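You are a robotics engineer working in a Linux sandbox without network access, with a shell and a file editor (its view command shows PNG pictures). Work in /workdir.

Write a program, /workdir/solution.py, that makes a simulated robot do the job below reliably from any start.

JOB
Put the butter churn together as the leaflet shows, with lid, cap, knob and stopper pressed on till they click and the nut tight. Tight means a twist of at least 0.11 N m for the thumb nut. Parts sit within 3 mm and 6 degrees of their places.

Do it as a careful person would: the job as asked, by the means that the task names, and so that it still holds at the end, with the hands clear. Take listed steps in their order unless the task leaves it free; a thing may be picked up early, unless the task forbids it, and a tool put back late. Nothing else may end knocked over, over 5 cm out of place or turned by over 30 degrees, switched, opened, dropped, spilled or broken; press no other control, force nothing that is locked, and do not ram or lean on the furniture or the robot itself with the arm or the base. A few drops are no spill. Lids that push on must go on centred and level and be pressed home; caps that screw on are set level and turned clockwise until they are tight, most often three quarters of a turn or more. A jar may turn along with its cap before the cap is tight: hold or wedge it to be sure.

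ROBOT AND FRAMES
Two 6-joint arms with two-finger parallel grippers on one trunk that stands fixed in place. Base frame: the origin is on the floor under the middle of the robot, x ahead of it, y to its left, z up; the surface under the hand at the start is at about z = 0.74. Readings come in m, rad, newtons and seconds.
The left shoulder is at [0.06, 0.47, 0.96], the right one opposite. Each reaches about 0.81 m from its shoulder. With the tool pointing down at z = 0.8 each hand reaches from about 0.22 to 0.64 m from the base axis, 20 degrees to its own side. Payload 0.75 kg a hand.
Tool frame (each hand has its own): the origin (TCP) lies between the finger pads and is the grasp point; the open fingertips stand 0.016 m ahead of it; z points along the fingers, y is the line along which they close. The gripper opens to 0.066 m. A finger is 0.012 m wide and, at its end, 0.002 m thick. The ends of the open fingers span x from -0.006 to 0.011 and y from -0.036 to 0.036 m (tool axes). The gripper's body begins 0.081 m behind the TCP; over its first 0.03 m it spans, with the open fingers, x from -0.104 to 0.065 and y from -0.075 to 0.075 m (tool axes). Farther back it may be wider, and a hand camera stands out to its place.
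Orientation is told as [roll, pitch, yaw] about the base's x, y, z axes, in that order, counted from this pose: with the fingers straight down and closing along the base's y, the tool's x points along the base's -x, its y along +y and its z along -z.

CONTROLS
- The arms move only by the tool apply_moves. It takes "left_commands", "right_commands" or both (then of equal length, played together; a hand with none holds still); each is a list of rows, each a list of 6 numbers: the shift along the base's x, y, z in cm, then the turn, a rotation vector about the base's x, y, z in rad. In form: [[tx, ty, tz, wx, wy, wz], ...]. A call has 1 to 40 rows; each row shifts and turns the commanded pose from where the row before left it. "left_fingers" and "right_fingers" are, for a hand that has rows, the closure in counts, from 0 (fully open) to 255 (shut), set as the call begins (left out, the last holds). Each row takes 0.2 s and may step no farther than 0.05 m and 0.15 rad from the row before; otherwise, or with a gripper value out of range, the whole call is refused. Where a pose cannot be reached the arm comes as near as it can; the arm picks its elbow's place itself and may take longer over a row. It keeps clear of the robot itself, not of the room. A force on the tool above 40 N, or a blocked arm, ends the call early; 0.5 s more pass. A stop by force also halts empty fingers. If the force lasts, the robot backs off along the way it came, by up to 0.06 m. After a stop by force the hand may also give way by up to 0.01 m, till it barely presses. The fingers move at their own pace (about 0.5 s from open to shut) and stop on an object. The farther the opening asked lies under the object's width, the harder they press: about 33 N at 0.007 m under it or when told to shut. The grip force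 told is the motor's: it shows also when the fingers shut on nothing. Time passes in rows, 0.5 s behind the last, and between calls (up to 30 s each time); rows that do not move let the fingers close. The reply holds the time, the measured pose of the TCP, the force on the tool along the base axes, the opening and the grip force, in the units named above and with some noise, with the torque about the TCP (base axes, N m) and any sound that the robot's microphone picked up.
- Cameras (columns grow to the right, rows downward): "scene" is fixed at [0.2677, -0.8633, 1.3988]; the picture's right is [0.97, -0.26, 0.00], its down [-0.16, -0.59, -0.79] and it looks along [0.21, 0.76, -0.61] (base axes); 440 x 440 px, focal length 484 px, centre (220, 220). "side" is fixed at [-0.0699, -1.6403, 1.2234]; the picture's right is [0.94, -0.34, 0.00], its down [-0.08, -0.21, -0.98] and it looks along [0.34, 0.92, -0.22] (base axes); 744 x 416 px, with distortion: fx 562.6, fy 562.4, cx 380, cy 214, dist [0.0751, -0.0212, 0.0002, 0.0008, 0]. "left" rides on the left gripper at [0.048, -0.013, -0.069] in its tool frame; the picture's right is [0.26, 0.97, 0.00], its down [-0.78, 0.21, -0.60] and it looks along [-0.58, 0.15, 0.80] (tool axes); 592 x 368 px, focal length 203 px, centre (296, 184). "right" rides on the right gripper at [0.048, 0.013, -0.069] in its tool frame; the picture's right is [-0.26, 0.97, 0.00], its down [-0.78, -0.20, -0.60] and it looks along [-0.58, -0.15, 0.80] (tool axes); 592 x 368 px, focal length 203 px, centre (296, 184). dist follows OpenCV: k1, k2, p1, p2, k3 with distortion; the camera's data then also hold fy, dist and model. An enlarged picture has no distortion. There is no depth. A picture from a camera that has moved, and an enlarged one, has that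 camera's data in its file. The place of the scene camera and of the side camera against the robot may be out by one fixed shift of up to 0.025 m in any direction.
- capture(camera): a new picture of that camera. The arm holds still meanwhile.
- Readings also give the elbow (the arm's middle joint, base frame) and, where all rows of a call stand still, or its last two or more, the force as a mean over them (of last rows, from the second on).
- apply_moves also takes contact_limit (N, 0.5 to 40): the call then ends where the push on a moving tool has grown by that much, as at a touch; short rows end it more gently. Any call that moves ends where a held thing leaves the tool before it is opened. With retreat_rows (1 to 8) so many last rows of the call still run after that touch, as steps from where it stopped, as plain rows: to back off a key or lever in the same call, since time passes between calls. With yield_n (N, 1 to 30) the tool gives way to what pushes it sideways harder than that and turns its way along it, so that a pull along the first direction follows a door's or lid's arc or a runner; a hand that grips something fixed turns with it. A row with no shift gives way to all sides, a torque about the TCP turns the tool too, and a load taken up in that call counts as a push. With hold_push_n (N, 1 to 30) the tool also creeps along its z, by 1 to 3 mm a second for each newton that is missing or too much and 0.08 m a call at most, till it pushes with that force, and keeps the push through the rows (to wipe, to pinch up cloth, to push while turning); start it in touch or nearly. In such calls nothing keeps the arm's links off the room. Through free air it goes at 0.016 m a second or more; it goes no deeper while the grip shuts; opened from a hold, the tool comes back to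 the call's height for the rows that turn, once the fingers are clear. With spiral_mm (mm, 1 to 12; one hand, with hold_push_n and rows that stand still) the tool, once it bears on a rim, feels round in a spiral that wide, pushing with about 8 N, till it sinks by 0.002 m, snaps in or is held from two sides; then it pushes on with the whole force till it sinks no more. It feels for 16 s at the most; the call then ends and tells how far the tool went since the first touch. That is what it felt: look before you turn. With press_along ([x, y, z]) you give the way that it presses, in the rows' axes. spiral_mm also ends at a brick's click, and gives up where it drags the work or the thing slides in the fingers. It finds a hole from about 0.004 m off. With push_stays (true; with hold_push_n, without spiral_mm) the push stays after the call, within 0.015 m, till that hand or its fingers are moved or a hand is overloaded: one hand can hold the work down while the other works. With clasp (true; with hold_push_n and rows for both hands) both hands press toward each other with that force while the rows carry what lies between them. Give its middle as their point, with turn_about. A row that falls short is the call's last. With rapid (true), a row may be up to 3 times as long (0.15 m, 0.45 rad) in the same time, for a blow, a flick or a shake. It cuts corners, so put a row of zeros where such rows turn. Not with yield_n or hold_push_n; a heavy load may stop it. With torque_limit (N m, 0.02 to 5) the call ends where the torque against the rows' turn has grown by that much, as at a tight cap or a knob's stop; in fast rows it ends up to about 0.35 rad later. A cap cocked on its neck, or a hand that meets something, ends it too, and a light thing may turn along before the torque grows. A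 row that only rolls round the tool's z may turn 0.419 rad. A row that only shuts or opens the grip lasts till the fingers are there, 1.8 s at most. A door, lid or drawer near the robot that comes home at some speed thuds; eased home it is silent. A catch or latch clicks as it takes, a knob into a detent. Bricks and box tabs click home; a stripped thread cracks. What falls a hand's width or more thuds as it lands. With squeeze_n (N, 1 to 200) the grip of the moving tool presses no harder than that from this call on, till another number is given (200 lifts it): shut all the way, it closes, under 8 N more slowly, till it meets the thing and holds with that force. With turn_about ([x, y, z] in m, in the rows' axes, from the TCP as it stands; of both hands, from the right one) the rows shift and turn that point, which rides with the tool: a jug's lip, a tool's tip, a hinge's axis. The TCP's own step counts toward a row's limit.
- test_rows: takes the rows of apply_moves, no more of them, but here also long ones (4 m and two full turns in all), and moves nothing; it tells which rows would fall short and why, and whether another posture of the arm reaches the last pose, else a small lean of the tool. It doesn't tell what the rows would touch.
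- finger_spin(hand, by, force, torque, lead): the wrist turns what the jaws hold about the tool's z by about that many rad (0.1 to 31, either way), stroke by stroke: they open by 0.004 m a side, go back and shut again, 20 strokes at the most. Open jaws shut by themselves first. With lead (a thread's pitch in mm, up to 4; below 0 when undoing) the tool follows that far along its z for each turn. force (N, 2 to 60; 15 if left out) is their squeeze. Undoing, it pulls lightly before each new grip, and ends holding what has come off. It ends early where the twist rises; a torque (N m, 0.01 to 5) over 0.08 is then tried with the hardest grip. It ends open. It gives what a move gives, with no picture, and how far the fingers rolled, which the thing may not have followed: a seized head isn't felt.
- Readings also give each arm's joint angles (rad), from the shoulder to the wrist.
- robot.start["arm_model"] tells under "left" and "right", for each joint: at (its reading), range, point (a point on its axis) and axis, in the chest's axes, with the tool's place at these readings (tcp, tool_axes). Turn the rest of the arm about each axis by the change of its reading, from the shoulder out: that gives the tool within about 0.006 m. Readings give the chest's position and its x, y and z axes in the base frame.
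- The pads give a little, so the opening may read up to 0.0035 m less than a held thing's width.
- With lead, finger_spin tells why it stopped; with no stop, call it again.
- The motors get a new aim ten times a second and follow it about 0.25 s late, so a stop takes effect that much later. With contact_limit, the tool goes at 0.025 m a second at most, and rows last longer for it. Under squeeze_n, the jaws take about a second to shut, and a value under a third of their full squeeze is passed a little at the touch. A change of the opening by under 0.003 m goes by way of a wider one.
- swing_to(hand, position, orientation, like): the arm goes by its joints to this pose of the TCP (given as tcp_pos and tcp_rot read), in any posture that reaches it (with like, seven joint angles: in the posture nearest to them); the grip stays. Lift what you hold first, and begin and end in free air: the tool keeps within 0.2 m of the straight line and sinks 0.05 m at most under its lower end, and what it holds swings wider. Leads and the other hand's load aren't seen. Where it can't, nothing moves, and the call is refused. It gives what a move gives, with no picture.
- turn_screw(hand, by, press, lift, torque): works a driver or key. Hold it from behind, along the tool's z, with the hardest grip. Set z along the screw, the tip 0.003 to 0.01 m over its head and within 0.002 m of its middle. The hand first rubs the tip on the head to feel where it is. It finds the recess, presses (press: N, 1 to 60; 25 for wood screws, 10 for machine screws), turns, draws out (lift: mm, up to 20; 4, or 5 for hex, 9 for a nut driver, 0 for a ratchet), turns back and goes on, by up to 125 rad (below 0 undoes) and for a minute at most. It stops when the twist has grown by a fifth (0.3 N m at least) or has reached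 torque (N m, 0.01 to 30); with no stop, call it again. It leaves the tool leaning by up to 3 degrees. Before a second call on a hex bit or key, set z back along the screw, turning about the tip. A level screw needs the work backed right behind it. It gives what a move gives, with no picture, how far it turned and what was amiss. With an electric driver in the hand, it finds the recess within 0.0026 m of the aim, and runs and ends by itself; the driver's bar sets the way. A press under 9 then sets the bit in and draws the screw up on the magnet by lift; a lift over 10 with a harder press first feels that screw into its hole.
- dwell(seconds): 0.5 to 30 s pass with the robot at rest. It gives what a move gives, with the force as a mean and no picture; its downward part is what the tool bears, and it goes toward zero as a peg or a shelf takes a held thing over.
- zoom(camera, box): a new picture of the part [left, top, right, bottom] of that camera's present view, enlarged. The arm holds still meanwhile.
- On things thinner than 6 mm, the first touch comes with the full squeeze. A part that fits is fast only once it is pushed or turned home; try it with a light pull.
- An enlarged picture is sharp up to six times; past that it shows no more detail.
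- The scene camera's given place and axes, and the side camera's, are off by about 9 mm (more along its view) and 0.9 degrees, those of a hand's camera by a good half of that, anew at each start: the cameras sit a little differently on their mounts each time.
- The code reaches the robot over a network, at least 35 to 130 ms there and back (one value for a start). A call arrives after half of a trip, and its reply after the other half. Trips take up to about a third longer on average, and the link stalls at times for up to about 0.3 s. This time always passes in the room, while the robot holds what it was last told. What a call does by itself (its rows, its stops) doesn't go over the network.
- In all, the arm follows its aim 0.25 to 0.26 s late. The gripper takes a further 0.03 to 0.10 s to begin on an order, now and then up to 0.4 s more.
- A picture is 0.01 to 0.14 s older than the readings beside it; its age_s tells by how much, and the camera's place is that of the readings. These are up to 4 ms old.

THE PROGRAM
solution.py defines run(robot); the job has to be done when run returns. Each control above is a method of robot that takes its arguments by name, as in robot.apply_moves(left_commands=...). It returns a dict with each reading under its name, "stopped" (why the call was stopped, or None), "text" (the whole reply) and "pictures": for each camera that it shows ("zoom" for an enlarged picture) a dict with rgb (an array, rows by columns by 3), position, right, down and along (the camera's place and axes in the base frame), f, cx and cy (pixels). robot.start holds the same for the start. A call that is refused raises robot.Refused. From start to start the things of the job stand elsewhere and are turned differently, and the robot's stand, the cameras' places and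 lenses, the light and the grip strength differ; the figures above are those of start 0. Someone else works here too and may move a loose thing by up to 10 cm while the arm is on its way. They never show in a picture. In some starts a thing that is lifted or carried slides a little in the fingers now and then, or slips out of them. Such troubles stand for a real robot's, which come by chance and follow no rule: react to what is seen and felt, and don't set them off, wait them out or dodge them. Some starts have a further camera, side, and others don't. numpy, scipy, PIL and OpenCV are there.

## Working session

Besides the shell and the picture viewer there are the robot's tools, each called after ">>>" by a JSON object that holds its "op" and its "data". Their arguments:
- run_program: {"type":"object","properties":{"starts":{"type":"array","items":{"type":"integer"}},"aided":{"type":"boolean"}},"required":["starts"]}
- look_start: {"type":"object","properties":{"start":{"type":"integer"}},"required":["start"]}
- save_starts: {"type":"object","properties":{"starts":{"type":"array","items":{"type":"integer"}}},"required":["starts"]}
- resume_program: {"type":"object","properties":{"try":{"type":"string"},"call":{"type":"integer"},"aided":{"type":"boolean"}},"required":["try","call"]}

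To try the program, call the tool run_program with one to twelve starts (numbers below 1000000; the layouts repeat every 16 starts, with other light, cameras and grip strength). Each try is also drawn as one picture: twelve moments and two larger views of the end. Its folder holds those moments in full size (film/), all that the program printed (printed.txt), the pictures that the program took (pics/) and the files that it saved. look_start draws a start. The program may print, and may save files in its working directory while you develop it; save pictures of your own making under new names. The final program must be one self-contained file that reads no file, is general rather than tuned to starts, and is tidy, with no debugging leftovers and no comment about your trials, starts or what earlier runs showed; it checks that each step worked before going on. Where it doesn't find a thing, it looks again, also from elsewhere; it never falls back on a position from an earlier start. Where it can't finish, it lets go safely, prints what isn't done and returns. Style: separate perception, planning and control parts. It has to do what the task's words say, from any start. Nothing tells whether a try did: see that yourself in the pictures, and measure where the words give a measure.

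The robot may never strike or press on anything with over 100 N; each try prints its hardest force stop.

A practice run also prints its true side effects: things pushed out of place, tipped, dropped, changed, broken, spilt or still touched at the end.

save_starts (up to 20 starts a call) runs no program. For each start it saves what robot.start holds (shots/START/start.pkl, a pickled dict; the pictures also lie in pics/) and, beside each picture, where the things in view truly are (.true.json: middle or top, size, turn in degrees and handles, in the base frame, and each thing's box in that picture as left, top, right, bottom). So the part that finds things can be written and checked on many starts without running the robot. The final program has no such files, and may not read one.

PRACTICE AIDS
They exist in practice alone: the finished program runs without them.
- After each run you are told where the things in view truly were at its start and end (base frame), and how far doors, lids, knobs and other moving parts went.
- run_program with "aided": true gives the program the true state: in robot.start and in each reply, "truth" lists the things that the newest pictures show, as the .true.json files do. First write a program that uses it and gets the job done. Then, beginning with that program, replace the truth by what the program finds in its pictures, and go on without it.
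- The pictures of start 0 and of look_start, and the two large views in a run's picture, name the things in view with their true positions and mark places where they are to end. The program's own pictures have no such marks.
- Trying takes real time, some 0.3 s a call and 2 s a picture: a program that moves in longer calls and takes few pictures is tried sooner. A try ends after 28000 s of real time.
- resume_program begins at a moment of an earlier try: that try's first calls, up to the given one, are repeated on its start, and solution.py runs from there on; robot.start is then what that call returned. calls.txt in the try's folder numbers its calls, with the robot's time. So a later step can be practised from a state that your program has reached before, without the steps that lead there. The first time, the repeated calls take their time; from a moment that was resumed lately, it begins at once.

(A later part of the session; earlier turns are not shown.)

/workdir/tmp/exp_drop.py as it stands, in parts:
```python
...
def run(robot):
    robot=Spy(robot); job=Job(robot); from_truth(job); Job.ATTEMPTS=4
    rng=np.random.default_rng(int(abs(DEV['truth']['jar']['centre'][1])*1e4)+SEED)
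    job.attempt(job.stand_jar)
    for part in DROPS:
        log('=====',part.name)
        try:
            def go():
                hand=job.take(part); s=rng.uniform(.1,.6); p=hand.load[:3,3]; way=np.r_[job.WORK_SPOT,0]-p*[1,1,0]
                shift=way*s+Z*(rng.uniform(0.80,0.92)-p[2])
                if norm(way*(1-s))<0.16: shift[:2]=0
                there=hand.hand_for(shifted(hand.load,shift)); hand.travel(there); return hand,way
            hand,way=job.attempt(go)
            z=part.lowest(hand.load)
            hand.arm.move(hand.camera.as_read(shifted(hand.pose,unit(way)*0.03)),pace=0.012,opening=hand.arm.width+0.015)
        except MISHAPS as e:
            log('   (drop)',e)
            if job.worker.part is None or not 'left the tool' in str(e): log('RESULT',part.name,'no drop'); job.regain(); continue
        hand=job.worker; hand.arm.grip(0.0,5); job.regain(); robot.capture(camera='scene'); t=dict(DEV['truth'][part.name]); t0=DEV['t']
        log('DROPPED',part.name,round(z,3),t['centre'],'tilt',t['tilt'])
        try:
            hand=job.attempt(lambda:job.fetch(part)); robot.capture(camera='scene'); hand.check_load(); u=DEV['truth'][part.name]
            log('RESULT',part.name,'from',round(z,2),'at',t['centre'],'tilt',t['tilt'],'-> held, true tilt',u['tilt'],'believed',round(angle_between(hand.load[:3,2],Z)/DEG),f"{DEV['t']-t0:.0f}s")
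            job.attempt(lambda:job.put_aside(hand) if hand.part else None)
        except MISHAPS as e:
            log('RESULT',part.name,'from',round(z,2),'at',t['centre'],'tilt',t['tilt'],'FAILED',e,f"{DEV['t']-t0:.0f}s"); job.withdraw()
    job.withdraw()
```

```bash
cd /workdir; for p in gear cap nut knob stopper wheel lid paddle; do grep -H "RESULT $p" runs/046_start*/log.txt | sed 's/runs.046_start//; s/.log.txt:\[[0-9]* [0-9]*s\] RESULT//; s/-> held, true tilt/=>/; s/at \[[^]]*\]//' | cut -c1-120; done
```

```text
0 gear from 0.8  tilt 0 => 1 believed 1 22s
10 gear from 0.81  tilt 0 => 1 believed 0 24s
11 gear from 0.91  tilt 0 => 0 believed 0 22s
12 gear from 0.9  tilt 0 => 0 believed 0 21s
13 gear from 0.91  tilt 0 => 0 believed 1 21s
14 gear from 0.91  tilt 0 => 0 believed 0 26s
2 gear from 0.8  tilt 0 => 0 believed 0 26s
3 gear from 0.85  tilt 0 => 1 believed 0 25s
4 gear from 0.88  tilt 0 => 0 believed 0 24s
5 gear from 0.87  tilt 0 => 0 believed 0 26s
8 gear from 0.8  tilt 0 => 0 believed 0 22s
9 gear no drop
0 cap from 0.85  tilt 180 => 178 believed 2 86s
10 cap from 0.87  tilt 0 => 0 believed 0 24s
11 cap from 0.83  tilt 0 => 0 believed 0 19s
12 cap from 0.88  tilt 0 => 0 believed 0 23s
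13 cap from 0.84  tilt 0 => 1 believed 1 66s
14 cap from 0.83  tilt 0 => 0 believed 0 22s
2 cap from 0.84  tilt 0 => 0 believed 0 22s
3 cap from 0.84  tilt 0 => 1 believed 1 26s
4 cap from 0.85  tilt 0 => 0 believed 0 22s
5 cap from 0.88  tilt 0 => 0 believed 1 19s
8 cap from 0.87  tilt 180 => 178 believed 4 98s
9 cap from 0.84  tilt 0 => 0 believed 0 18s
0 nut from 0.81  tilt 0 => 1 believed 0 20s
10 nut from 0.87  tilt 0 => 0 believed 1 23s
11 nut from 0.84  tilt 0 => 1 believed 1 19s
12 nut from 0.83  tilt 0 => 0 believed 1 20s
13 nut from 0.89  tilt 0 => 1 believed 1 19s
14 nut from 0.82  tilt 0 => 0 believed 0 27s
2 nut from 0.89  tilt 0 => 1 believed 1 23s
3 nut from 0.87  tilt 0 => 0 believed 1 20s
4 nut from 0.91  tilt 0 => 0 believed 0 22s
5 nut from 0.87  tilt 0 => 1 believed 1 18s
8 nut from 0.88  tilt 0 => 0 believed 0 19s
9 nut from 0.85  tilt 0 => 0 believed 1 26s
0 knob from 0.89  tilt 0 => 1 believed 1 62s
10 knob from 0.84  tilt 0 => 1 believed 1 20s
11 knob from 0.83  tilt 0 => 1 believed 1 81s
12 knob from 0.85  tilt 0 => 0 believed 0 18s
13 knob from 0.81  tilt 0 => 2 believed 2 19s
14 knob from 0.82  tilt 90 => 0 believed 0 71s
2 knob from 0.81  tilt 0 => 1 believed 1 68s
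3 knob from 0.81  tilt 0 => 0 believed 0 38s
4 knob from 0.9  tilt 0 => 1 believed 1 65s
5 knob from 0.86  tilt 0 => 1 believed 1 62s
8 knob from 0.8  tilt 0 => 1 believed 1 22s
9 knob from 0.83  tilt 0 => 0 believed 0 18s
0 stopper from 0.84  tilt 0 => 0 believed 0 20s
10 stopper from 0.88  tilt 0 => 0 believed 0 38s
11 stopper from 0.88  tilt 0 => 1 believed 1 21s
12 stopper from 0.91  tilt 90 FAILED the stopper cannot be held straight 533s
13 stopper from 0.84  tilt 90 => 1 believed 1 106s
14 stopper from 0.85  tilt 0 => 1 believed 1 20s
2 stopper from 0.86  tilt 0 => 0 believed 0 22s
3 stopper from 0.8  tilt 63 => 1 believed 1 65s
4 stopper from 0.83  tilt 0 => 1 believed 1 19s
5 stopper from 0.84  tilt 0 => 0 believed 0 56s
8 stopper from 0.82  tilt 0 => 1 believed 1 19s
9 stopper from 0.91  tilt 63 => 1 believed 1 70s
0 wheel from 0.84  tilt 11 => 12 believed 12 20s
10 wheel from 0.86  tilt 12 => 13 believed 13 24s
11 wheel from 0.82  tilt 0 => 0 believed 0 40s
12 wheel from 0.84  tilt 0 => 0 believed 0 24s
13 wheel from 0.87  tilt 0 => 0 believed 0 27s
14 wheel from 0.79  tilt 0 => 1 believed 1 22s
2 wheel from 0.8  tilt 0 => 1 believed 1 27s
3 wheel from 0.79  tilt 0 => 0 believed 0 68s
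4 wheel from 0.87  tilt 9 => 9 believed 9 31s
5 wheel from 0.89  tilt 0 => 0 believed 0 30s
8 wheel from 0.88  tilt 0 => 0 believed 0 34s
9 wheel from 0.85  tilt 0 => 0 believed 0 27s
0 lid from 0.88  tilt 0 => 0 believed 0 23s
10 lid from 0.82  tilt 5 => 5 believed 0 27s
11 lid from 0.81  tilt 8 => 8 believed 8 25s
12 lid from 0.89  tilt 0 => 1 believed 0 23s
13 lid from 0.89  tilt 0 => 0 believed 0 22s
14 lid from 0.86  tilt 6 => 5 believed 1 23s
2 lid from 0.86  tilt 0 => 1 believed 0 22s
3 lid from 0.82  tilt 0 => 1 believed 1 23s
4 lid from 0.8  tilt 0 => 1 believed 1 24s
5 lid from 0.85  tilt 6 => 6 believed 0 25s
8 lid from 0.82  tilt 0 => 0 believed 0 29s
9 lid from 0.91  tilt 7 => 7 believed 8 33s
0 paddle from 0.79  tilt 90 => 90 believed 89 39s
10 paddle from 0.84  tilt 0 => 0 believed 0 27s
11 paddle from 0.85  tilt 0 => 0 believed 0 28s
12 paddle from 0.81  tilt 0 => 0 believed 0 23s
13 paddle from 0.9  tilt 0 => 0 believed 0 22s
14 paddle from 0.91  tilt 90 => 109 believed 108 214s
2 paddle from 0.89  tilt 90 FAILED the left hand does not come to its place 246s
3 paddle from 0.84  tilt 90 FAILED the paddle cannot be held straight 661s
4 paddle from 0.92  tilt 110 => 110 believed 110 44s
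5 paddle from 0.82  tilt 0 => 1 believed 8 22s
8 paddle no drop
9 paddle from 0.92  tilt 0 => 0 believed 0 22s
```

```bash
cd /workdir; show(){ sed -n "/===== $2/,/RESULT $2/p" runs/046_start$1/log.txt | grep -v "  truth [^${2:0:1}]\|lean\|miss\|lower" | cut -c1-${4:-150} | head -$3; }; show 9 gear 12; echo; show 8 paddle 40; grep -n "stopped" runs/046_start{3,8}/log.txt | cut -c1-200
```

```text
[77 119s] ===== gear
[81 124s] sight gear 0.67 1.00 n202 [682.5 172.7 736.1] tilt 0.6 yaw 121.5 v16
[83 124s] SETBACK the left hand cannot take the gear 
[83 124s]    truth gear [0.679, 0.17, 0.745] 120.0 tilt 0 [0.74, 0.749]
[89 130s] sight gear 0.67 1.00 n201 [682.  172.8 735.4] tilt 0.4 yaw 121.3 v19
[91 130s] SETBACK the left hand cannot take the gear 
[91 130s]    truth gear [0.679, 0.17, 0.745] 120.0 tilt 0 [0.74, 0.749]
[97 136s] sight gear 0.67 1.00 n201 [681.2 173.3 734.8] tilt 0.2 yaw 121.2 v22
[99 136s] SETBACK the left hand cannot take the gear 
[99 136s]    truth gear [0.679, 0.17, 0.745] 120.0 tilt 0 [0.74, 0.749]
[105 142s] sight gear 0.68 1.00 n201 [681.4 172.8 734.7] tilt 0.2 yaw 121.2 v25
[107 142s] SETBACK the left hand cannot take the gear 

[529 712s] ===== paddle
[534 718s] sight paddle 0.19 0.81 n328 [607.3 172.9 726.3] tilt 41.4 yaw -5.3 v147
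[534 718s] SETBACK the paddle is not where it was 
[534 718s]    truth paddle [0.614, 0.223, 0.788] -3.0 tilt 52 [0.699, 0.877]
[538 725s] scout paddle 0.22 0.89 m0.21 n315 [568.7 181.3 799.1] tilt 108.8 yaw -135.4 err[  7   5 -13] T52 cpu 72
[543 729s] closer paddle 0.21 0.84 m0.20 n315 [562.4 183.3 799.2] tilt 108.8 yaw -151.4 err[  3   4 -13] T52 v151
[547 744s] scout paddle 0.26 0.95 m0.25 n300 [627.5 262.  815.4] tilt 118.2 yaw -68.3 err[-16 -19  -8] T52 cpu 79
[552 754s] closer paddle 0.34 0.98 m0.34 n305 [624.6 253.7 835.3] tilt 127.5 yaw -68.6 err[ -9 -25   2] T52 v155
[552 754s] scout paddle 0.17 0.57 m0.13 n336 [593.8 234.4 744.1] tilt 1.4 yaw 138.0 err[-19  12  30] T52 cpu 82
[557 758s] closer paddle 0.25 0.87 m0.23 n316 [570.6 183.1 807.5] tilt 114.8 yaw -132.9 err[  6   5 -12] T52 v159
[565 772s] scout paddle 0.33 0.98 m0.32 n199 [626.3 251.1 836.5] tilt 128.1 yaw -68.8 err[ -7 -27   3] T52 cpu 90
[570 782s] closer paddle 0.32 0.99 m0.32 n306 [624.4 253.6 836.1] tilt 127.9 yaw -69.0 err[ -9 -25   3] T52 v163
[570 782s] scout paddle 0.26 0.66 m0.21 n264 [709.1 261.7 800.1] tilt 111.7 yaw -137.2 err[114 -28 -15] T52 cpu 96
[575 789s] closer paddle 0.22 0.19 m0.13 n337 [699.5 191.5 747.3] tilt 34.5 yaw -139.1 err[123 -14  20] T52 v167
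[575 789s] scout paddle 0.19 0.86 m0.18 n309 [549.7 223.4 797.8] tilt 106.1 yaw 75.4 err[  7   0 -11] T52 cpu 100
[580 795s] closer paddle 0.21 0.87 m0.20 n307 [554.9 220.7 804.5] tilt 111.3 yaw 70.9 err[ 10  -4 -10] T52 v171
[588 817s] scout paddle 0.00 0.50 m0.00 n0 [0. 0. 0.] tilt 0.0 yaw 0.0 err[-614 -223 -714] T52 cpu 103
[588 817s] scout paddle 0.00 0.50 m0.00 n0 [0. 0. 0.] tilt 0.0 yaw 0.0 err[-614 -223 -714] T52 cpu 103
[588 817s] scout paddle 0.00 0.50 m0.00 n0 [0. 0. 0.] tilt 0.0 yaw 0.0 err[-614 -223 -714] T52 cpu 103
[596 840s] scout paddle 0.27 0.64 m0.23 n306 [706.3 179.8 803.4] tilt 113.0 yaw -130.7 err[ 112 -108  -14] T52 cpu 110
[601 852s] closer paddle 0.15 0.24 m0.10 n309 [732.5 123.8 744.7] tilt 12.3 yaw -129.8 err[ 119 -115   29] T52 v175
[601 852s] scout paddle 0.23 0.93 m0.22 n285 [691.8 -31.1 800.2] tilt 109.4 yaw 27.7 err[ 128 -302  -12] T52 cpu 118
[607 870s] closer paddle 0.29 0.56 m0.23 n281 [ 698.3 -110.4  806.3] tilt 110.8 yaw -179.0 err[ 100 -266   -8] T52 v179
[607 870s] scout paddle 0.26 0.57 m0.20 n286 [743.9 104.  799.1] tilt 110.9 yaw 10.3 err[ 190 -153  -15] T52 cpu 126
[613 890s] closer paddle 0.23 0.54 m0.18 n267 [736.1 100.7 802.3] tilt 112.6 yaw 9.5 err[ 184 -152  -14] T52 v183
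[622 913s] scout paddle 0.00 0.50 m0.00 n0 [0. 0. 0.] tilt 0.0 yaw 0.0 err[-614 -223 -714] T52 cpu 128
[622 913s] scout paddle 0.00 0.50 m0.00 n0 [0. 0. 0.] tilt 0.0 yaw 0.0 err[-614 -223 -714] T52 cpu 128
[622 913s] scout paddle 0.00 0.50 m0.00 n0 [0. 0. 0.] tilt 0.0 yaw 0.0 err[-614 -223 -714] T52 cpu 128
[630 936s] scout paddle 0.00 0.50 m0.00 n0 [0. 0. 0.] tilt 0.0 yaw 0.0 err[-614 -223 -714] T52 cpu 129
[630 936s] scout paddle 0.00 0.50 m0.00 n0 [0. 0. 0.] tilt 0.0 yaw 0.0 err[-614 -223 -714] T52 cpu 129
[630 936s] scout paddle 0.00 0.50 m0.00 n0 [0. 0. 0.] tilt 0.0 yaw 0.0 err[-614 -223 -714] T52 cpu 129
[673 1032s] scout paddle 0.26 0.95 m0.26 n301 [627.9 261.3 816.5] tilt 118.7 yaw -68.5 err[-16 -19  -7] T52 cpu 138
[678 1047s] closer paddle 0.32 0.98 m0.31 n305 [624.6 253.4 836.2] tilt 127.9 yaw -68.9 err[ -8 -25   3] T52 v187
[678 1047s] scout paddle 0.31 0.59 m0.24 n261 [714.8 155.8 807.6] tilt 108.5 yaw 0.7 err[ 110 -137   -4] T52 cpu 147
[683 1058s] closer paddle 0.29 0.60 m0.23 n290 [687.1 166.3 810.5] tilt 115.0 yaw -3.8 err[  89 -122   -9] T52 v191
[683 1058s] scout paddle 0.31 0.59 m0.24 n261 [714.8 155.8 807.6] tilt 108.5 yaw 0.7 err[ 110 -137   -4] T52 cpu 155
[688 1068s] closer paddle 0.28 0.60 m0.23 n289 [686.7 166.3 810.8] tilt 115.3 yaw -3.6 err[  89 -122   -9] T52 v195
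[730 1157s] scout paddle 0.25 0.96 m0.24 n314 [591.  169.2 784.1] tilt 94.1 yaw 160.4 err[10 12 -9] T52 cpu 167
[735 1170s] closer paddle 0.19 0.91 m0.18 n309 [553.  220.2 803.1] tilt 110.5 yaw 72.3 err[  8  -3 -11] T52 v199
[735 1170s] scout paddle 0.23 0.93 m0.23 n306 [581.5 171.6 789.6] tilt 101.1 yaw 168.3 err[  5  11 -13] T52 cpu 176
runs/046_start3/log.txt:93:[171 219s]   > apply_moves stopped in row 6 (right hand): the force on the tool passed its limit at 40 N (the readings are from after the stop); the commanded pose is now th
runs/046_start3/log.txt:94:[171 219s] SETBACK stopped in row 6 (right hand): the force on the tool passed its limit at 40 N (the readings are from after the stop); the commanded pose is now the measur
runs/046_start8/log.txt:367:[755 1209s]   > apply_moves stopped in row 21 (left hand): the force on the tool passed its limit at 40 N (the readings are from after the stop); the commanded pose is now 
runs/046_start8/log.txt:368:[755 1209s] SETBACK stopped in row 21 (left hand): the force on the tool passed its limit at 40 N (the readings are from after the stop); the commanded pose is now the meas
runs/046_start8/log.txt:381:[768 1226s]   > apply_moves stopped in row 21 (left hand): the force on the tool passed its limit at 40 N (the readings are from after the stop); the commanded pose is now 
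runs/046_start8/log.txt:382:[768 1226s] SETBACK stopped in row 21 (left hand): the force on the tool passed its limit at 40 N (the readings are from after the stop); the commanded pose is now the meas
runs/046_start8/log.txt:395:[781 1242s]   > apply_moves stopped in row 21 (left hand): the force on the tool passed its limit at 40 N (the readings are from after the stop); the commanded pose is now 
runs/046_start8/log.txt:396:[781 1242s] SETBACK stopped in row 21 (left hand): the force on the tool passed its limit at 40 N (the readings are from after the stop); the commanded pose is now the meas
runs/046_start8/log.txt:407:[781 1242s]    (drop) stopped in row 21 (left hand): the force on the tool passed its limit at 40 N (the readings are from after the stop); the commanded pose is now the me
```

```bash
cd /workdir; show(){ sed -n "/DROPPED $2/,/RESULT $2/p" runs/046_start$1/log.txt | grep -v "  truth [^${2:0:1}]\|lean\|miss\|lower" | cut -c1-${4:-150} | head -$3; }; show 12 stopper 45
```

```text
[310 443s] DROPPED stopper 0.905 [0.485, -0.195, 0.753] tilt 90
[312 446s] scout stopper 0.82 0.92 m0.79 n197 [ 473.6 -193.3  756.9] tilt 89.4 yaw 15.4 err[0 1 4] T90 cpu 27
[315 450s] sight stopper 0.75 1.00 n187 [ 474.  -193.1  755.4] tilt 89.7 yaw 27.3 v73
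[319 452s] sight stopper 0.77 1.00 n188 [ 474.2 -193.   755.8] tilt 89.6 yaw 22.3 v74
[321 455s] sight stopper 0.72 1.00 n186 [ 474.2 -193.   755.8] tilt 89.4 yaw 15.5 v75
[323 458s] sight stopper 0.69 1.00 n184 [ 474.2 -192.8  755.7] tilt 89.3 yaw 13.6 v76
[325 460s] sight stopper 0.71 1.00 n187 [ 474.2 -193.   755.8] tilt 89.4 yaw 15.2 v77
[327 462s] sight stopper 0.69 1.00 n187 [ 474.  -193.1  755.7] tilt 89.3 yaw 14.5 v78
[329 466s]   gripped 0.0244 27.5 [19.  -0.7 19.8] tilt 105.2 yaw 179.6 [0.49 0.97 1.   0.2  1.39 0.4 ]
[331 468s]   load 0.66 1.00 [18.1 -0.1 18.5] tilt 105.5 yaw 179.4 0.0244 v79
[333 475s]   load 0.69 1.00 [18.2 -0.  18.7] tilt 105.3 yaw 178.8 0.0244 v80
[342 494s] sight stopper 0.75 1.00 n160 [ 344.6 -285.9  755.8] tilt 90.7 yaw 98.4 v81
[353 498s] sight stopper 0.72 1.00 n158 [ 344.2 -286.5  755. ] tilt 89.9 yaw 166.7 v86
[355 501s] sight stopper 0.78 1.00 n156 [ 344.2 -287.4  755.2] tilt 90.4 yaw 112.1 v87
[357 503s] sight stopper 0.79 1.00 n157 [ 344.6 -287.6  755.3] tilt 90.4 yaw 115.6 v88
[359 506s] sight stopper 0.78 1.00 n157 [ 344.9 -287.5  755.1] tilt 90.1 yaw 140.0 v89
[361 509s]   gripped 0.0242 27.9 [-12.8   0.5  18.6] tilt 100.1 yaw 4.5 [ 0.47  0.3   2.33  0.35  0.37 -0.93]
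[363 511s]   load 0.87 0.96 [-13.6   0.1  17.9] tilt 99.7 yaw 5.0 0.0242 v90
[365 514s]   load 0.86 0.94 [-13.6   0.1  17.9] tilt 99.7 yaw 5.6 0.0242 v91
[375 530s] sight stopper 0.70 1.00 n162 [ 350.4 -290.   754.5] tilt 90.9 yaw 74.7 v92
[386 534s] sight stopper 0.74 1.00 n158 [ 350.9 -291.5  754.3] tilt 90.4 yaw 94.1 v97
[388 537s] sight stopper 0.82 1.00 n157 [ 351.2 -292.   754.5] tilt 90.4 yaw 97.1 v98
[390 540s]   gripped 0.0245 28.0 [-12.9  -1.4  19. ] tilt 99.8 yaw 4.1 [ 0.54  0.29  2.35  0.08  0.31 -0.09]
[392 542s]   load 0.85 0.95 [-13.   -0.   18.1] tilt 100.2 yaw 4.0 0.0245 v99
[394 544s]   load 0.85 0.94 [-13.  -0.  18.] tilt 100.1 yaw 4.2 0.0245 v100
[403 557s] sight stopper 0.72 1.00 n163 [ 348.8 -290.7  755.1] tilt 90.9 yaw 102.1 v101
[414 561s] sight stopper 0.69 1.00 n158 [ 349.3 -292.6  754.6] tilt 90.4 yaw 112.7 v106
[416 564s] sight stopper 0.83 1.00 n157 [ 349.5 -292.9  754.7] tilt 90.3 yaw 114.8 v107
[418 567s] sight stopper 0.82 1.00 n157 [ 349.7 -292.9  754.7] tilt 90.3 yaw 116.3 v108
[420 569s] sight stopper 0.83 1.00 n157 [ 349.7 -293.   754.6] tilt 90.3 yaw 114.6 v109
[422 572s]   gripped 0.0241 28.5 [-12.4   0.2  18.6] tilt 99.9 yaw 12.3 [ 0.53  0.29  2.36  0.12  0.31 -0.16]
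[424 575s]   load 0.86 0.94 [-13.1  -0.1  18.3] tilt 99.8 yaw 13.0 0.0241 v110
[426 576s]   load 0.87 0.94 [-13.1  -0.1  18.3] tilt 99.8 yaw 13.3 0.0241 v111
[433 590s] SETBACK the stopper cannot be held straight 
[433 590s]    truth stopper [0.342, -0.295, 0.753] 122.0 tilt 90 [0.737, 0.768]
[439 597s] sight stopper 0.74 1.00 n162 [ 351.9 -289.9  754.5] tilt 90.8 yaw 105.4 v112
[447 600s] sight stopper 0.72 1.00 n158 [ 352.5 -291.1  754.4] tilt 90.5 yaw 111.9 v116
[449 603s] sight stopper 0.82 1.00 n156 [ 352.6 -291.8  754.2] tilt 90.4 yaw 113.7 v117
[451 606s] sight stopper 0.80 1.00 n156 [ 352.6 -291.6  754.3] tilt 90.4 yaw 113.9 v118
[453 608s] sight stopper 0.84 1.00 n157 [ 352.7 -292.   754.4] tilt 90.4 yaw 113.7 v119
[455 611s]   gripped 0.0244 27.8 [-13.1  -0.1  18.3] tilt 100.0 yaw 15.9 [ 0.53  0.3   2.34  0.09  0.31 -0.11]
[457 613s]   load 0.83 0.94 [-14.   -0.1  17.2] tilt 99.8 yaw 16.6 0.0244 v120
[459 615s]   load 0.84 0.94 [-14.   -0.1  17.2] tilt 99.8 yaw 16.9 0.0244 v121
[468 628s] sight stopper 0.70 1.00 n162 [ 348.7 -292.1  754.3] tilt 90.9 yaw 106.2 v122
[477 632s] sight stopper 0.73 1.00 n158 [ 349.2 -293.7  754.5] tilt 90.4 yaw 113.9 v126
```

```bash
cd /workdir; for s in 0 8; do sed -n "/DROPPED cap/,/RESULT cap/p" runs/046_start$s/log.txt | grep "sight\|scout\|load\|gripped" | cut -c1-120 | head -14; echo; done; grep -h "sight cap" runs/045_start{0,8,13}/log.txt | head -8
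```

```text
[129 164s] scout cap 0.63 0.36 m0.43 n86 [ 369.8 -289.7  747.4] tilt 24.9 yaw -2.3 err[-2  0  7] T180 cpu 14
[140 180s] scout cap 0.66 0.58 m0.52 n123 [ 367.  -293.8  744.8] tilt 5.5 yaw 0.1 err[-4 -1  5] T180 cpu 15
[147 185s] scout cap 0.00 0.50 m0.00 n0 [0. 0. 0.] tilt 0.0 yaw 0.0 err[-370  292 -740] T180 cpu 15
[155 199s] scout cap 0.81 0.47 m0.60 n94 [ 369.6 -287.1  754.4] tilt 104.1 yaw -177.3 err[6 6 7] T180 cpu 16
[162 204s] sight cap 0.36 0.47 n119 [ 370.  -289.2  755.4] tilt 21.3 yaw -172.9 v38
[167 213s] scout cap 0.69 0.50 m0.51 n86 [ 364.4 -291.5  746.5] tilt 17.9 yaw -1.2 err[-7  0  7] T180 cpu 17
[178 228s] scout cap 0.69 0.58 m0.55 n122 [ 367.2 -293.2  744.2] tilt 1.6 yaw -0.0 err[-3 -1  5] T180 cpu 18
[188 238s] sight cap 0.66 0.98 n120 [ 370.  -291.5  742.4] tilt 0.2 yaw -0.0 v45
[194 240s] sight cap 0.66 1.00 n121 [ 370.1 -292.5  742.5] tilt 0.0 yaw -0.0 v47
[197 243s] sight cap 0.66 1.00 n121 [ 370.4 -292.5  742.7] tilt 0.1 yaw 0.0 v48
[199 246s]   gripped 0.0147 32.7 [ 3.1  0.5 20.7] tilt 179.9 yaw -150.4 [ 0.5   0.44  2.07  0.06  0.62 -0.03]
[202 248s]   load 0.65 1.00 [ 2.8  0.  19.6] tilt 178.7 yaw -150.5 0.0147 v49
[205 248s]   load 0.66 1.00 [ 2.8  0.  19.6] tilt 178.7 yaw -150.5 0.0147 v50

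[138 176s] scout cap 0.55 0.75 m0.48 n99 [ 414.4 -126.2  754. ] tilt 101.3 yaw -106.7 err[6 6 7] T180 cpu 13
[149 192s] scout cap 0.61 0.44 m0.44 n121 [ 412.2 -127.9  744.3] tilt 1.9 yaw -0.0 err[-2  2  5] T180 cpu 14
[159 202s] sight cap 0.64 0.77 n120 [ 413.5 -127.1  741.7] tilt 0.3 yaw -0.0 v39
[163 205s] sight cap 0.47 0.99 n123 [ 412.9 -127.4  742.4] tilt 7.7 yaw 0.2 v40
[166 208s] sight cap 0.54 0.96 n121 [ 410.9 -127.3  749.6] tilt 4.0 yaw 0.1 v41
[169 210s] sight cap 0.49 0.93 n121 [ 411.  -127.3  750.3] tilt 2.0 yaw -0.5 v42
[171 214s]   gripped 0.0 25.0 [ 3.7  1.  19.2] tilt 179.1 yaw -175.8 [0.74 0.76 1.41 0.09 1.   0.62]
[178 226s] scout cap 0.56 0.60 m0.45 n86 [ 421.1 -130.3  747.5] tilt 25.9 yaw -1.8 err[ 4 -3  7] T180 cpu 17
[189 241s] scout cap 0.62 0.55 m0.48 n123 [ 420.4 -130.2  744.4] tilt 2.6 yaw 2.2 err[5 0 5] T180 cpu 18
[199 250s] sight cap 0.63 0.80 n121 [ 416.5 -128.1  741.3] tilt 1.6 yaw 2.2 v49
[203 254s] sight cap 0.50 0.97 n122 [ 414.3 -127.6  742.4] tilt 7.4 yaw 2.3 v50
[206 257s] sight cap 0.50 0.98 n121 [ 412.4 -127.8  750.4] tilt 3.2 yaw 2.1 v51
[209 260s] sight cap 0.47 0.91 n121 [ 411.2 -128.3  750.6] tilt 4.1 yaw 2.5 v52
[212 262s] sight cap 0.43 1.00 n122 [ 413.3 -127.8  745.3] tilt 4.8 yaw 2.5 v53

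[206 298s] sight cap 0.94 0.93 n121 [ 462.  -371.8  748.7] tilt 0.4 yaw 0.0 v64
[210 300s] sight cap 0.83 1.00 n121 [ 461.7 -371.9  748.4] tilt 0.5 yaw 0.0 v65
[213 303s] sight cap 0.85 0.95 n121 [ 461.9 -372.1  748.5] tilt 0.3 yaw 0.0 v66
[216 305s] sight cap 0.86 0.89 n121 [ 462.  -372.   748.4] tilt 0.2 yaw 0.0 v67
[213 327s] sight cap 0.94 0.88 n122 [526.  -74.3 740.3] tilt 0.9 yaw 0.0 v64
[218 329s] sight cap 0.89 0.99 n121 [526.8 -74.1 740.9] tilt 0.7 yaw 0.0 v66
[221 332s] sight cap 0.92 0.99 n116 [527.  -74.5 741. ] tilt 0.2 yaw 0.0 v67
[224 334s] sight cap 0.93 0.95 n116 [527.1 -74.4 741. ] tilt 0.2 yaw 0.0 v68grep: runs/045_start8/log.txt: No such file or directory
```

```bash
cd /workdir; python3 tools.py tmp/a.png 4 0.6 runs/046_start0/v0{45,47,49}.jpg runs/046_start8/v0{39,41}.jpg runs/045_start0/v06{4,5}.jpg runs/046_start12/v075.jpg
```

```text
(no output)
```

View /workdir/tmp/a.png

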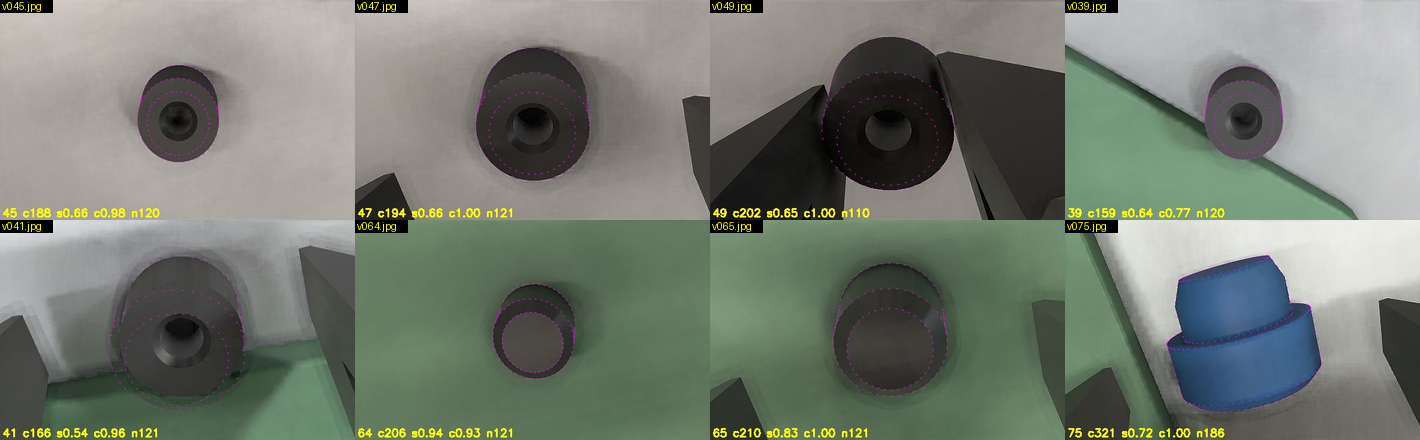

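```bash
cd /workdir; show(){ sed -n "/DROPPED $2/,/RESULT $2/p" runs/046_start$1/log.txt | grep -v "  truth [^${2:0:1}]\|lean\|lower" | cut -c1-${4:-140} | head -$3; }; show 2 paddle 32; echo; show 3 paddle 200 | grep -v "miss\|sight" | head -24; sed -n 86,94p runs/046_start3/log.txt | cut -c1-150
```

```text
[499 712s] DROPPED paddle 0.895 [0.611, 0.059, 0.775] tilt 90
[501 719s] scout paddle 0.53 0.98 m0.53 n219 [548.8  41.8 778.3] tilt 88.6 yaw 110.1 err[8 6 5] T90 cpu 57
[505 735s] closer paddle 0.66 0.97 m0.65 n320 [540.1  34.3 778.5] tilt 89.6 yaw 107.7 err[ 0 -3  4] T90 v130
[509 742s] sight paddle 0.69 0.88 n201 [538.1  36.6 772.2] tilt 89.4 yaw 108.1 v132
[512 745s] sight paddle 0.66 0.86 n175 [536.6  35.1 772.6] tilt 89.6 yaw 107.5 v133
[514 749s] sight paddle 0.65 0.84 n235 [536.   33.9 772.7] tilt 89.2 yaw 108.2 v134
[514 749s]   miss [-0.73  0.22 -2.18] 0.4
[516 751s] sight paddle 0.66 0.81 n229 [536.3  33.6 772.8] tilt 89.3 yaw 108.0 v135
[516 751s]   miss [-2.01  0.72 -2.52] 1.1
[518 754s] sight paddle 0.63 0.79 n230 [536.2  33.6 772.7] tilt 89.1 yaw 108.3 v136
[518 754s]   miss [-1.93 -0.97  0.43] 0.4
[520 756s] sight paddle 0.64 0.80 n231 [536.   33.7 772.6] tilt 89.1 yaw 108.3 v137
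[520 756s]   miss [-1.71 -0.23  0.18] 0.3
[522 759s] sight paddle 0.63 0.81 n228 [536.3  33.8 772.8] tilt 89.2 yaw 108.1 v138
[522 759s]   miss [-1.46  1.29 -0.71] 0.4
[524 762s]   gripped 0.0085 32.8 [-110.    -1.2  -43.1] tilt 64.6 yaw 11.4 [-0.58  1.09  0.93 -0.15  0.29  2.23]
[526 764s]   load 0.59 0.93 [-110.8   -0.2  -43.8] tilt 64.8 yaw 12.7 0.0085 v139
[530 784s]   load 0.52 1.00 [-110.9   -0.9  -43.6] tilt 64.9 yaw 12.3 0.0085 v140
[545 809s] sight paddle 0.57 0.98 n339 [338.7 333.9 769.4] tilt 90.8 yaw -98.4 v142
[550 818s] sight paddle 0.63 1.00 n125 [334.  332.3 769.1] tilt 90.5 yaw -98.8 v144
[552 822s] sight paddle 0.57 1.00 n83 [333.6 331.  769.5] tilt 90.2 yaw -98.5 v145
[552 822s]   miss [ -1.06   0.43 -13.21] 1.1
[554 824s] sight paddle 0.58 1.00 n81 [333.4 331.4 769.1] tilt 90.3 yaw -98.5 v146
[554 824s]   miss [ -1.24   2.   -11.66] 0.7
[556 826s] sight paddle 0.52 1.00 n79 [333.9 331.7 769.8] tilt 90.2 yaw -98.4 v147
[556 826s]   miss [ 0.85  2.59 -9.84] 1.3
[558 829s] sight paddle 0.49 1.00 n85 [333.5 331.4 769.2] tilt 90.1 yaw -98.3 v148
[558 829s]   miss [-0.2   1.62 -7.3 ] 0.7
[560 832s] sight paddle 0.56 0.99 n81 [333.7 331.2 769.4] tilt 90.4 yaw -98.6 v149
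[560 832s]   miss [ 1.9   2.77 -9.48] 1.0
[562 834s] sight paddle 0.53 1.00 n84 [333.4 331.6 768.7] tilt 90.1 yaw -98.4 v150
[562 834s]   miss [ 2.29  3.12 -7.96] 1.3

[564 802s] DROPPED paddle 0.837 [0.66, 0.211, 0.771] tilt 90
[566 805s] scout paddle 0.65 1.00 m0.65 n230 [592.  191.5 774.4] tilt 89.1 yaw 101.8 err[ 4 -3  5] T90 cpu 75
[579 825s]   gripped 0.0099 33.3 [-110.9    1.5  -43.4] tilt 64.2 yaw -101.2 [-0.36  1.1   0.8  -0.04  0.66  2.5 ]
[581 827s]   load 0.55 1.00 [-112.3    2.1  -42.2] tilt 66.6 yaw -95.3 0.0088 v150
[584 841s]   load 0.56 1.00 [-112.2    1.9  -42.4] tilt 66.2 yaw -95.4 0.0088 v151
[607 877s]   gripped 0.0089 32.9 [-121.6   -0.6   43.2] tilt 104.8 yaw -75.7 [-0.95  0.3   2.3   0.51  0.37 -1.15]
[609 879s]   load 0.57 0.90 [-122.7   -1.4   41.9] tilt 104.1 yaw -75.7 0.0089 v157
[611 881s]   load 0.52 0.89 [-122.3   -1.4   42.9] tilt 104.7 yaw -74.8 0.0089 v158
[643 928s]   gripped 0.0083 32.6 [-116.3    1.2  -32.2] tilt 70.0 yaw -111.0 [-0.92  0.48  2.04  0.19  0.72 -0.91]
[645 930s]   load 0.64 0.99 [-116.3    0.1  -34.3] tilt 69.2 yaw -111.9 0.0083 v166
[647 936s]   load 0.51 0.94 [-116.3    0.2  -34.2] tilt 69.5 yaw -111.6 0.0083 v167
[674 973s]   gripped 0.0088 32.8 [-126.     0.3   10. ] tilt 90.0 yaw -90.1 [-0.96  0.48  1.94 -0.16  0.85 -2.31]
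[676 975s]   load 0.49 1.00 [-125.9    0.1    8.3] tilt 89.2 yaw -90.4 0.0088 v177
[678 977s]   load 0.51 1.00 [-126.1   -0.     8.4] tilt 89.0 yaw -90.4 0.0088 v178
[688 996s] SETBACK the paddle cannot be held straight 
[688 996s]    truth paddle [0.266, 0.191, 0.767] 33.0 tilt 110 [0.689, 0.845]
[710 1022s]   gripped 0.0084 33.1 [-111.2    0.5  -43.2] tilt 64.4 yaw -124.7 [-0.97  0.48  2.04 -0.07  0.54 -2.58]
[712 1024s]   load 0.57 0.97 [-109.8   -0.2  -44.6] tilt 64.1 yaw -125.3 0.0084 v186
[715 1034s]   load 0.55 0.92 [-110.7    0.4  -43.4] tilt 65.1 yaw -124.6 0.0084 v187
[735 1064s]   gripped 0.0086 33.2 [-111.5    0.2  -43.1] tilt 65.1 yaw -125.1 [-0.88  0.38  2.25  0.08  0.59  0.52]
[737 1066s]   load 0.51 0.91 [-111.6    0.4  -44. ] tilt 64.9 yaw -125.3 0.0086 v193
[739 1068s]   load 0.52 0.92 [-111.8    0.5  -43.5] tilt 65.1 yaw -126.2 0.0086 v194
[761 1101s]   gripped 0.0086 32.7 [-111.6    0.7  -42.5] tilt 65.1 yaw -125.2 [-0.88  0.37  2.25  0.07  0.6   0.52]
[763 1103s]   load 0.51 0.94 [-111.7    0.9  -43.5] tilt 65.0 yaw -125.9 0.0086 v201
[157 198s]   gripped 0.0149 33.1 [ 1.9  0.1 19.4] tilt 179.8 yaw -63.6 [ 0.66  1.22  0.5  -0.03  1.46 -1.37]
[160 200s]   load 0.92 0.63 [ 1.8 -0.2 16. ] tilt 179.1 yaw -63.7 0.0149 v38
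[163 200s]   load 0.90 0.65 [ 1.7 -0.3 16.1] tilt 179.0 yaw -63.7 0.0149 v39
[163 200s] RESULT cap from 0.84 at [0.532, -0.115, 0.754] tilt 0 -> held, true tilt 1 believed 1 26s
[167 211s]   load 0.88 0.94 [ 1.7 -0.3 16.2] tilt 179.2 yaw -63.7 0.0148 v40
[169 215s]   lower 5.0 [-1.73 -0.51 17.64] [1.5 0.5 5.8]
[170 217s]   lower 5.0 [-2.16 -1.15 16.04] [-9.7 -5.6 30.3]
[171 219s]   > apply_moves stopped in row 6 (right hand): the force on the tool passed its limit at 40 N (the readings are from after the stop); the c
[171 219s] SETBACK stopped in row 6 (right hand): the force on the tool passed its limit at 40 N (the readings are from after the stop); the commanded
```

```bash
cd /workdir && ls && wc -l src/*.py && cat build.sh build_final.sh
```

```text
an5.py
build.sh
build_final.sh
calib.py
calib_shapes.py
dv.py
exp1.py
exp2.py
exp3.py
exp4.py
exp5.py
exp6.py
exp7.py
exp8.py
job1.py
job2.py
job3.py
job4.py
job5.py
job6.py
job7.py
ld.py
meas.py
pics
runs
shots
solution.py
src
src_036
src_037
src_040
src_045
src_old
start0
tmp
tools.py
   195 src/a_geometry.py
   161 src/b2_parts.py
   189 src/b_shapes.py
    77 src/base0.py
   169 src/c2_search.py
   229 src/c3_eye.py
   162 src/c_fit.py
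   214 src/d_plan.py
    73 src/dev.py
   197 src/e_control.py
   445 src/f_hand.py
   614 src/g_job.py
  2725 total
#!/bin/bash
# usage: build.sh [resume.pkl|-] [until]
R=None; [ -n "$1" ] && [ "$1" != "-" ] && R="'/workdir/$1'"
cat src/a_geometry.py src/b_shapes.py src/b2_parts.py src/c_fit.py src/c2_search.py src/c3_eye.py src/d_plan.py src/e_control.py src/f_hand.py src/g_job.py src/dev.py > solution.py
echo "RESUME=$R; UNTIL='$2'" >> solution.py
python3 -c "import solution"
#!/bin/bash
cat src/a_geometry.py src/b_shapes.py src/b2_parts.py src/c_fit.py src/c2_search.py src/c3_eye.py src/d_plan.py src/e_control.py src/f_hand.py src/g_job.py | grep -v '#dev$' > solution.py
python3 -c "import solution"
```

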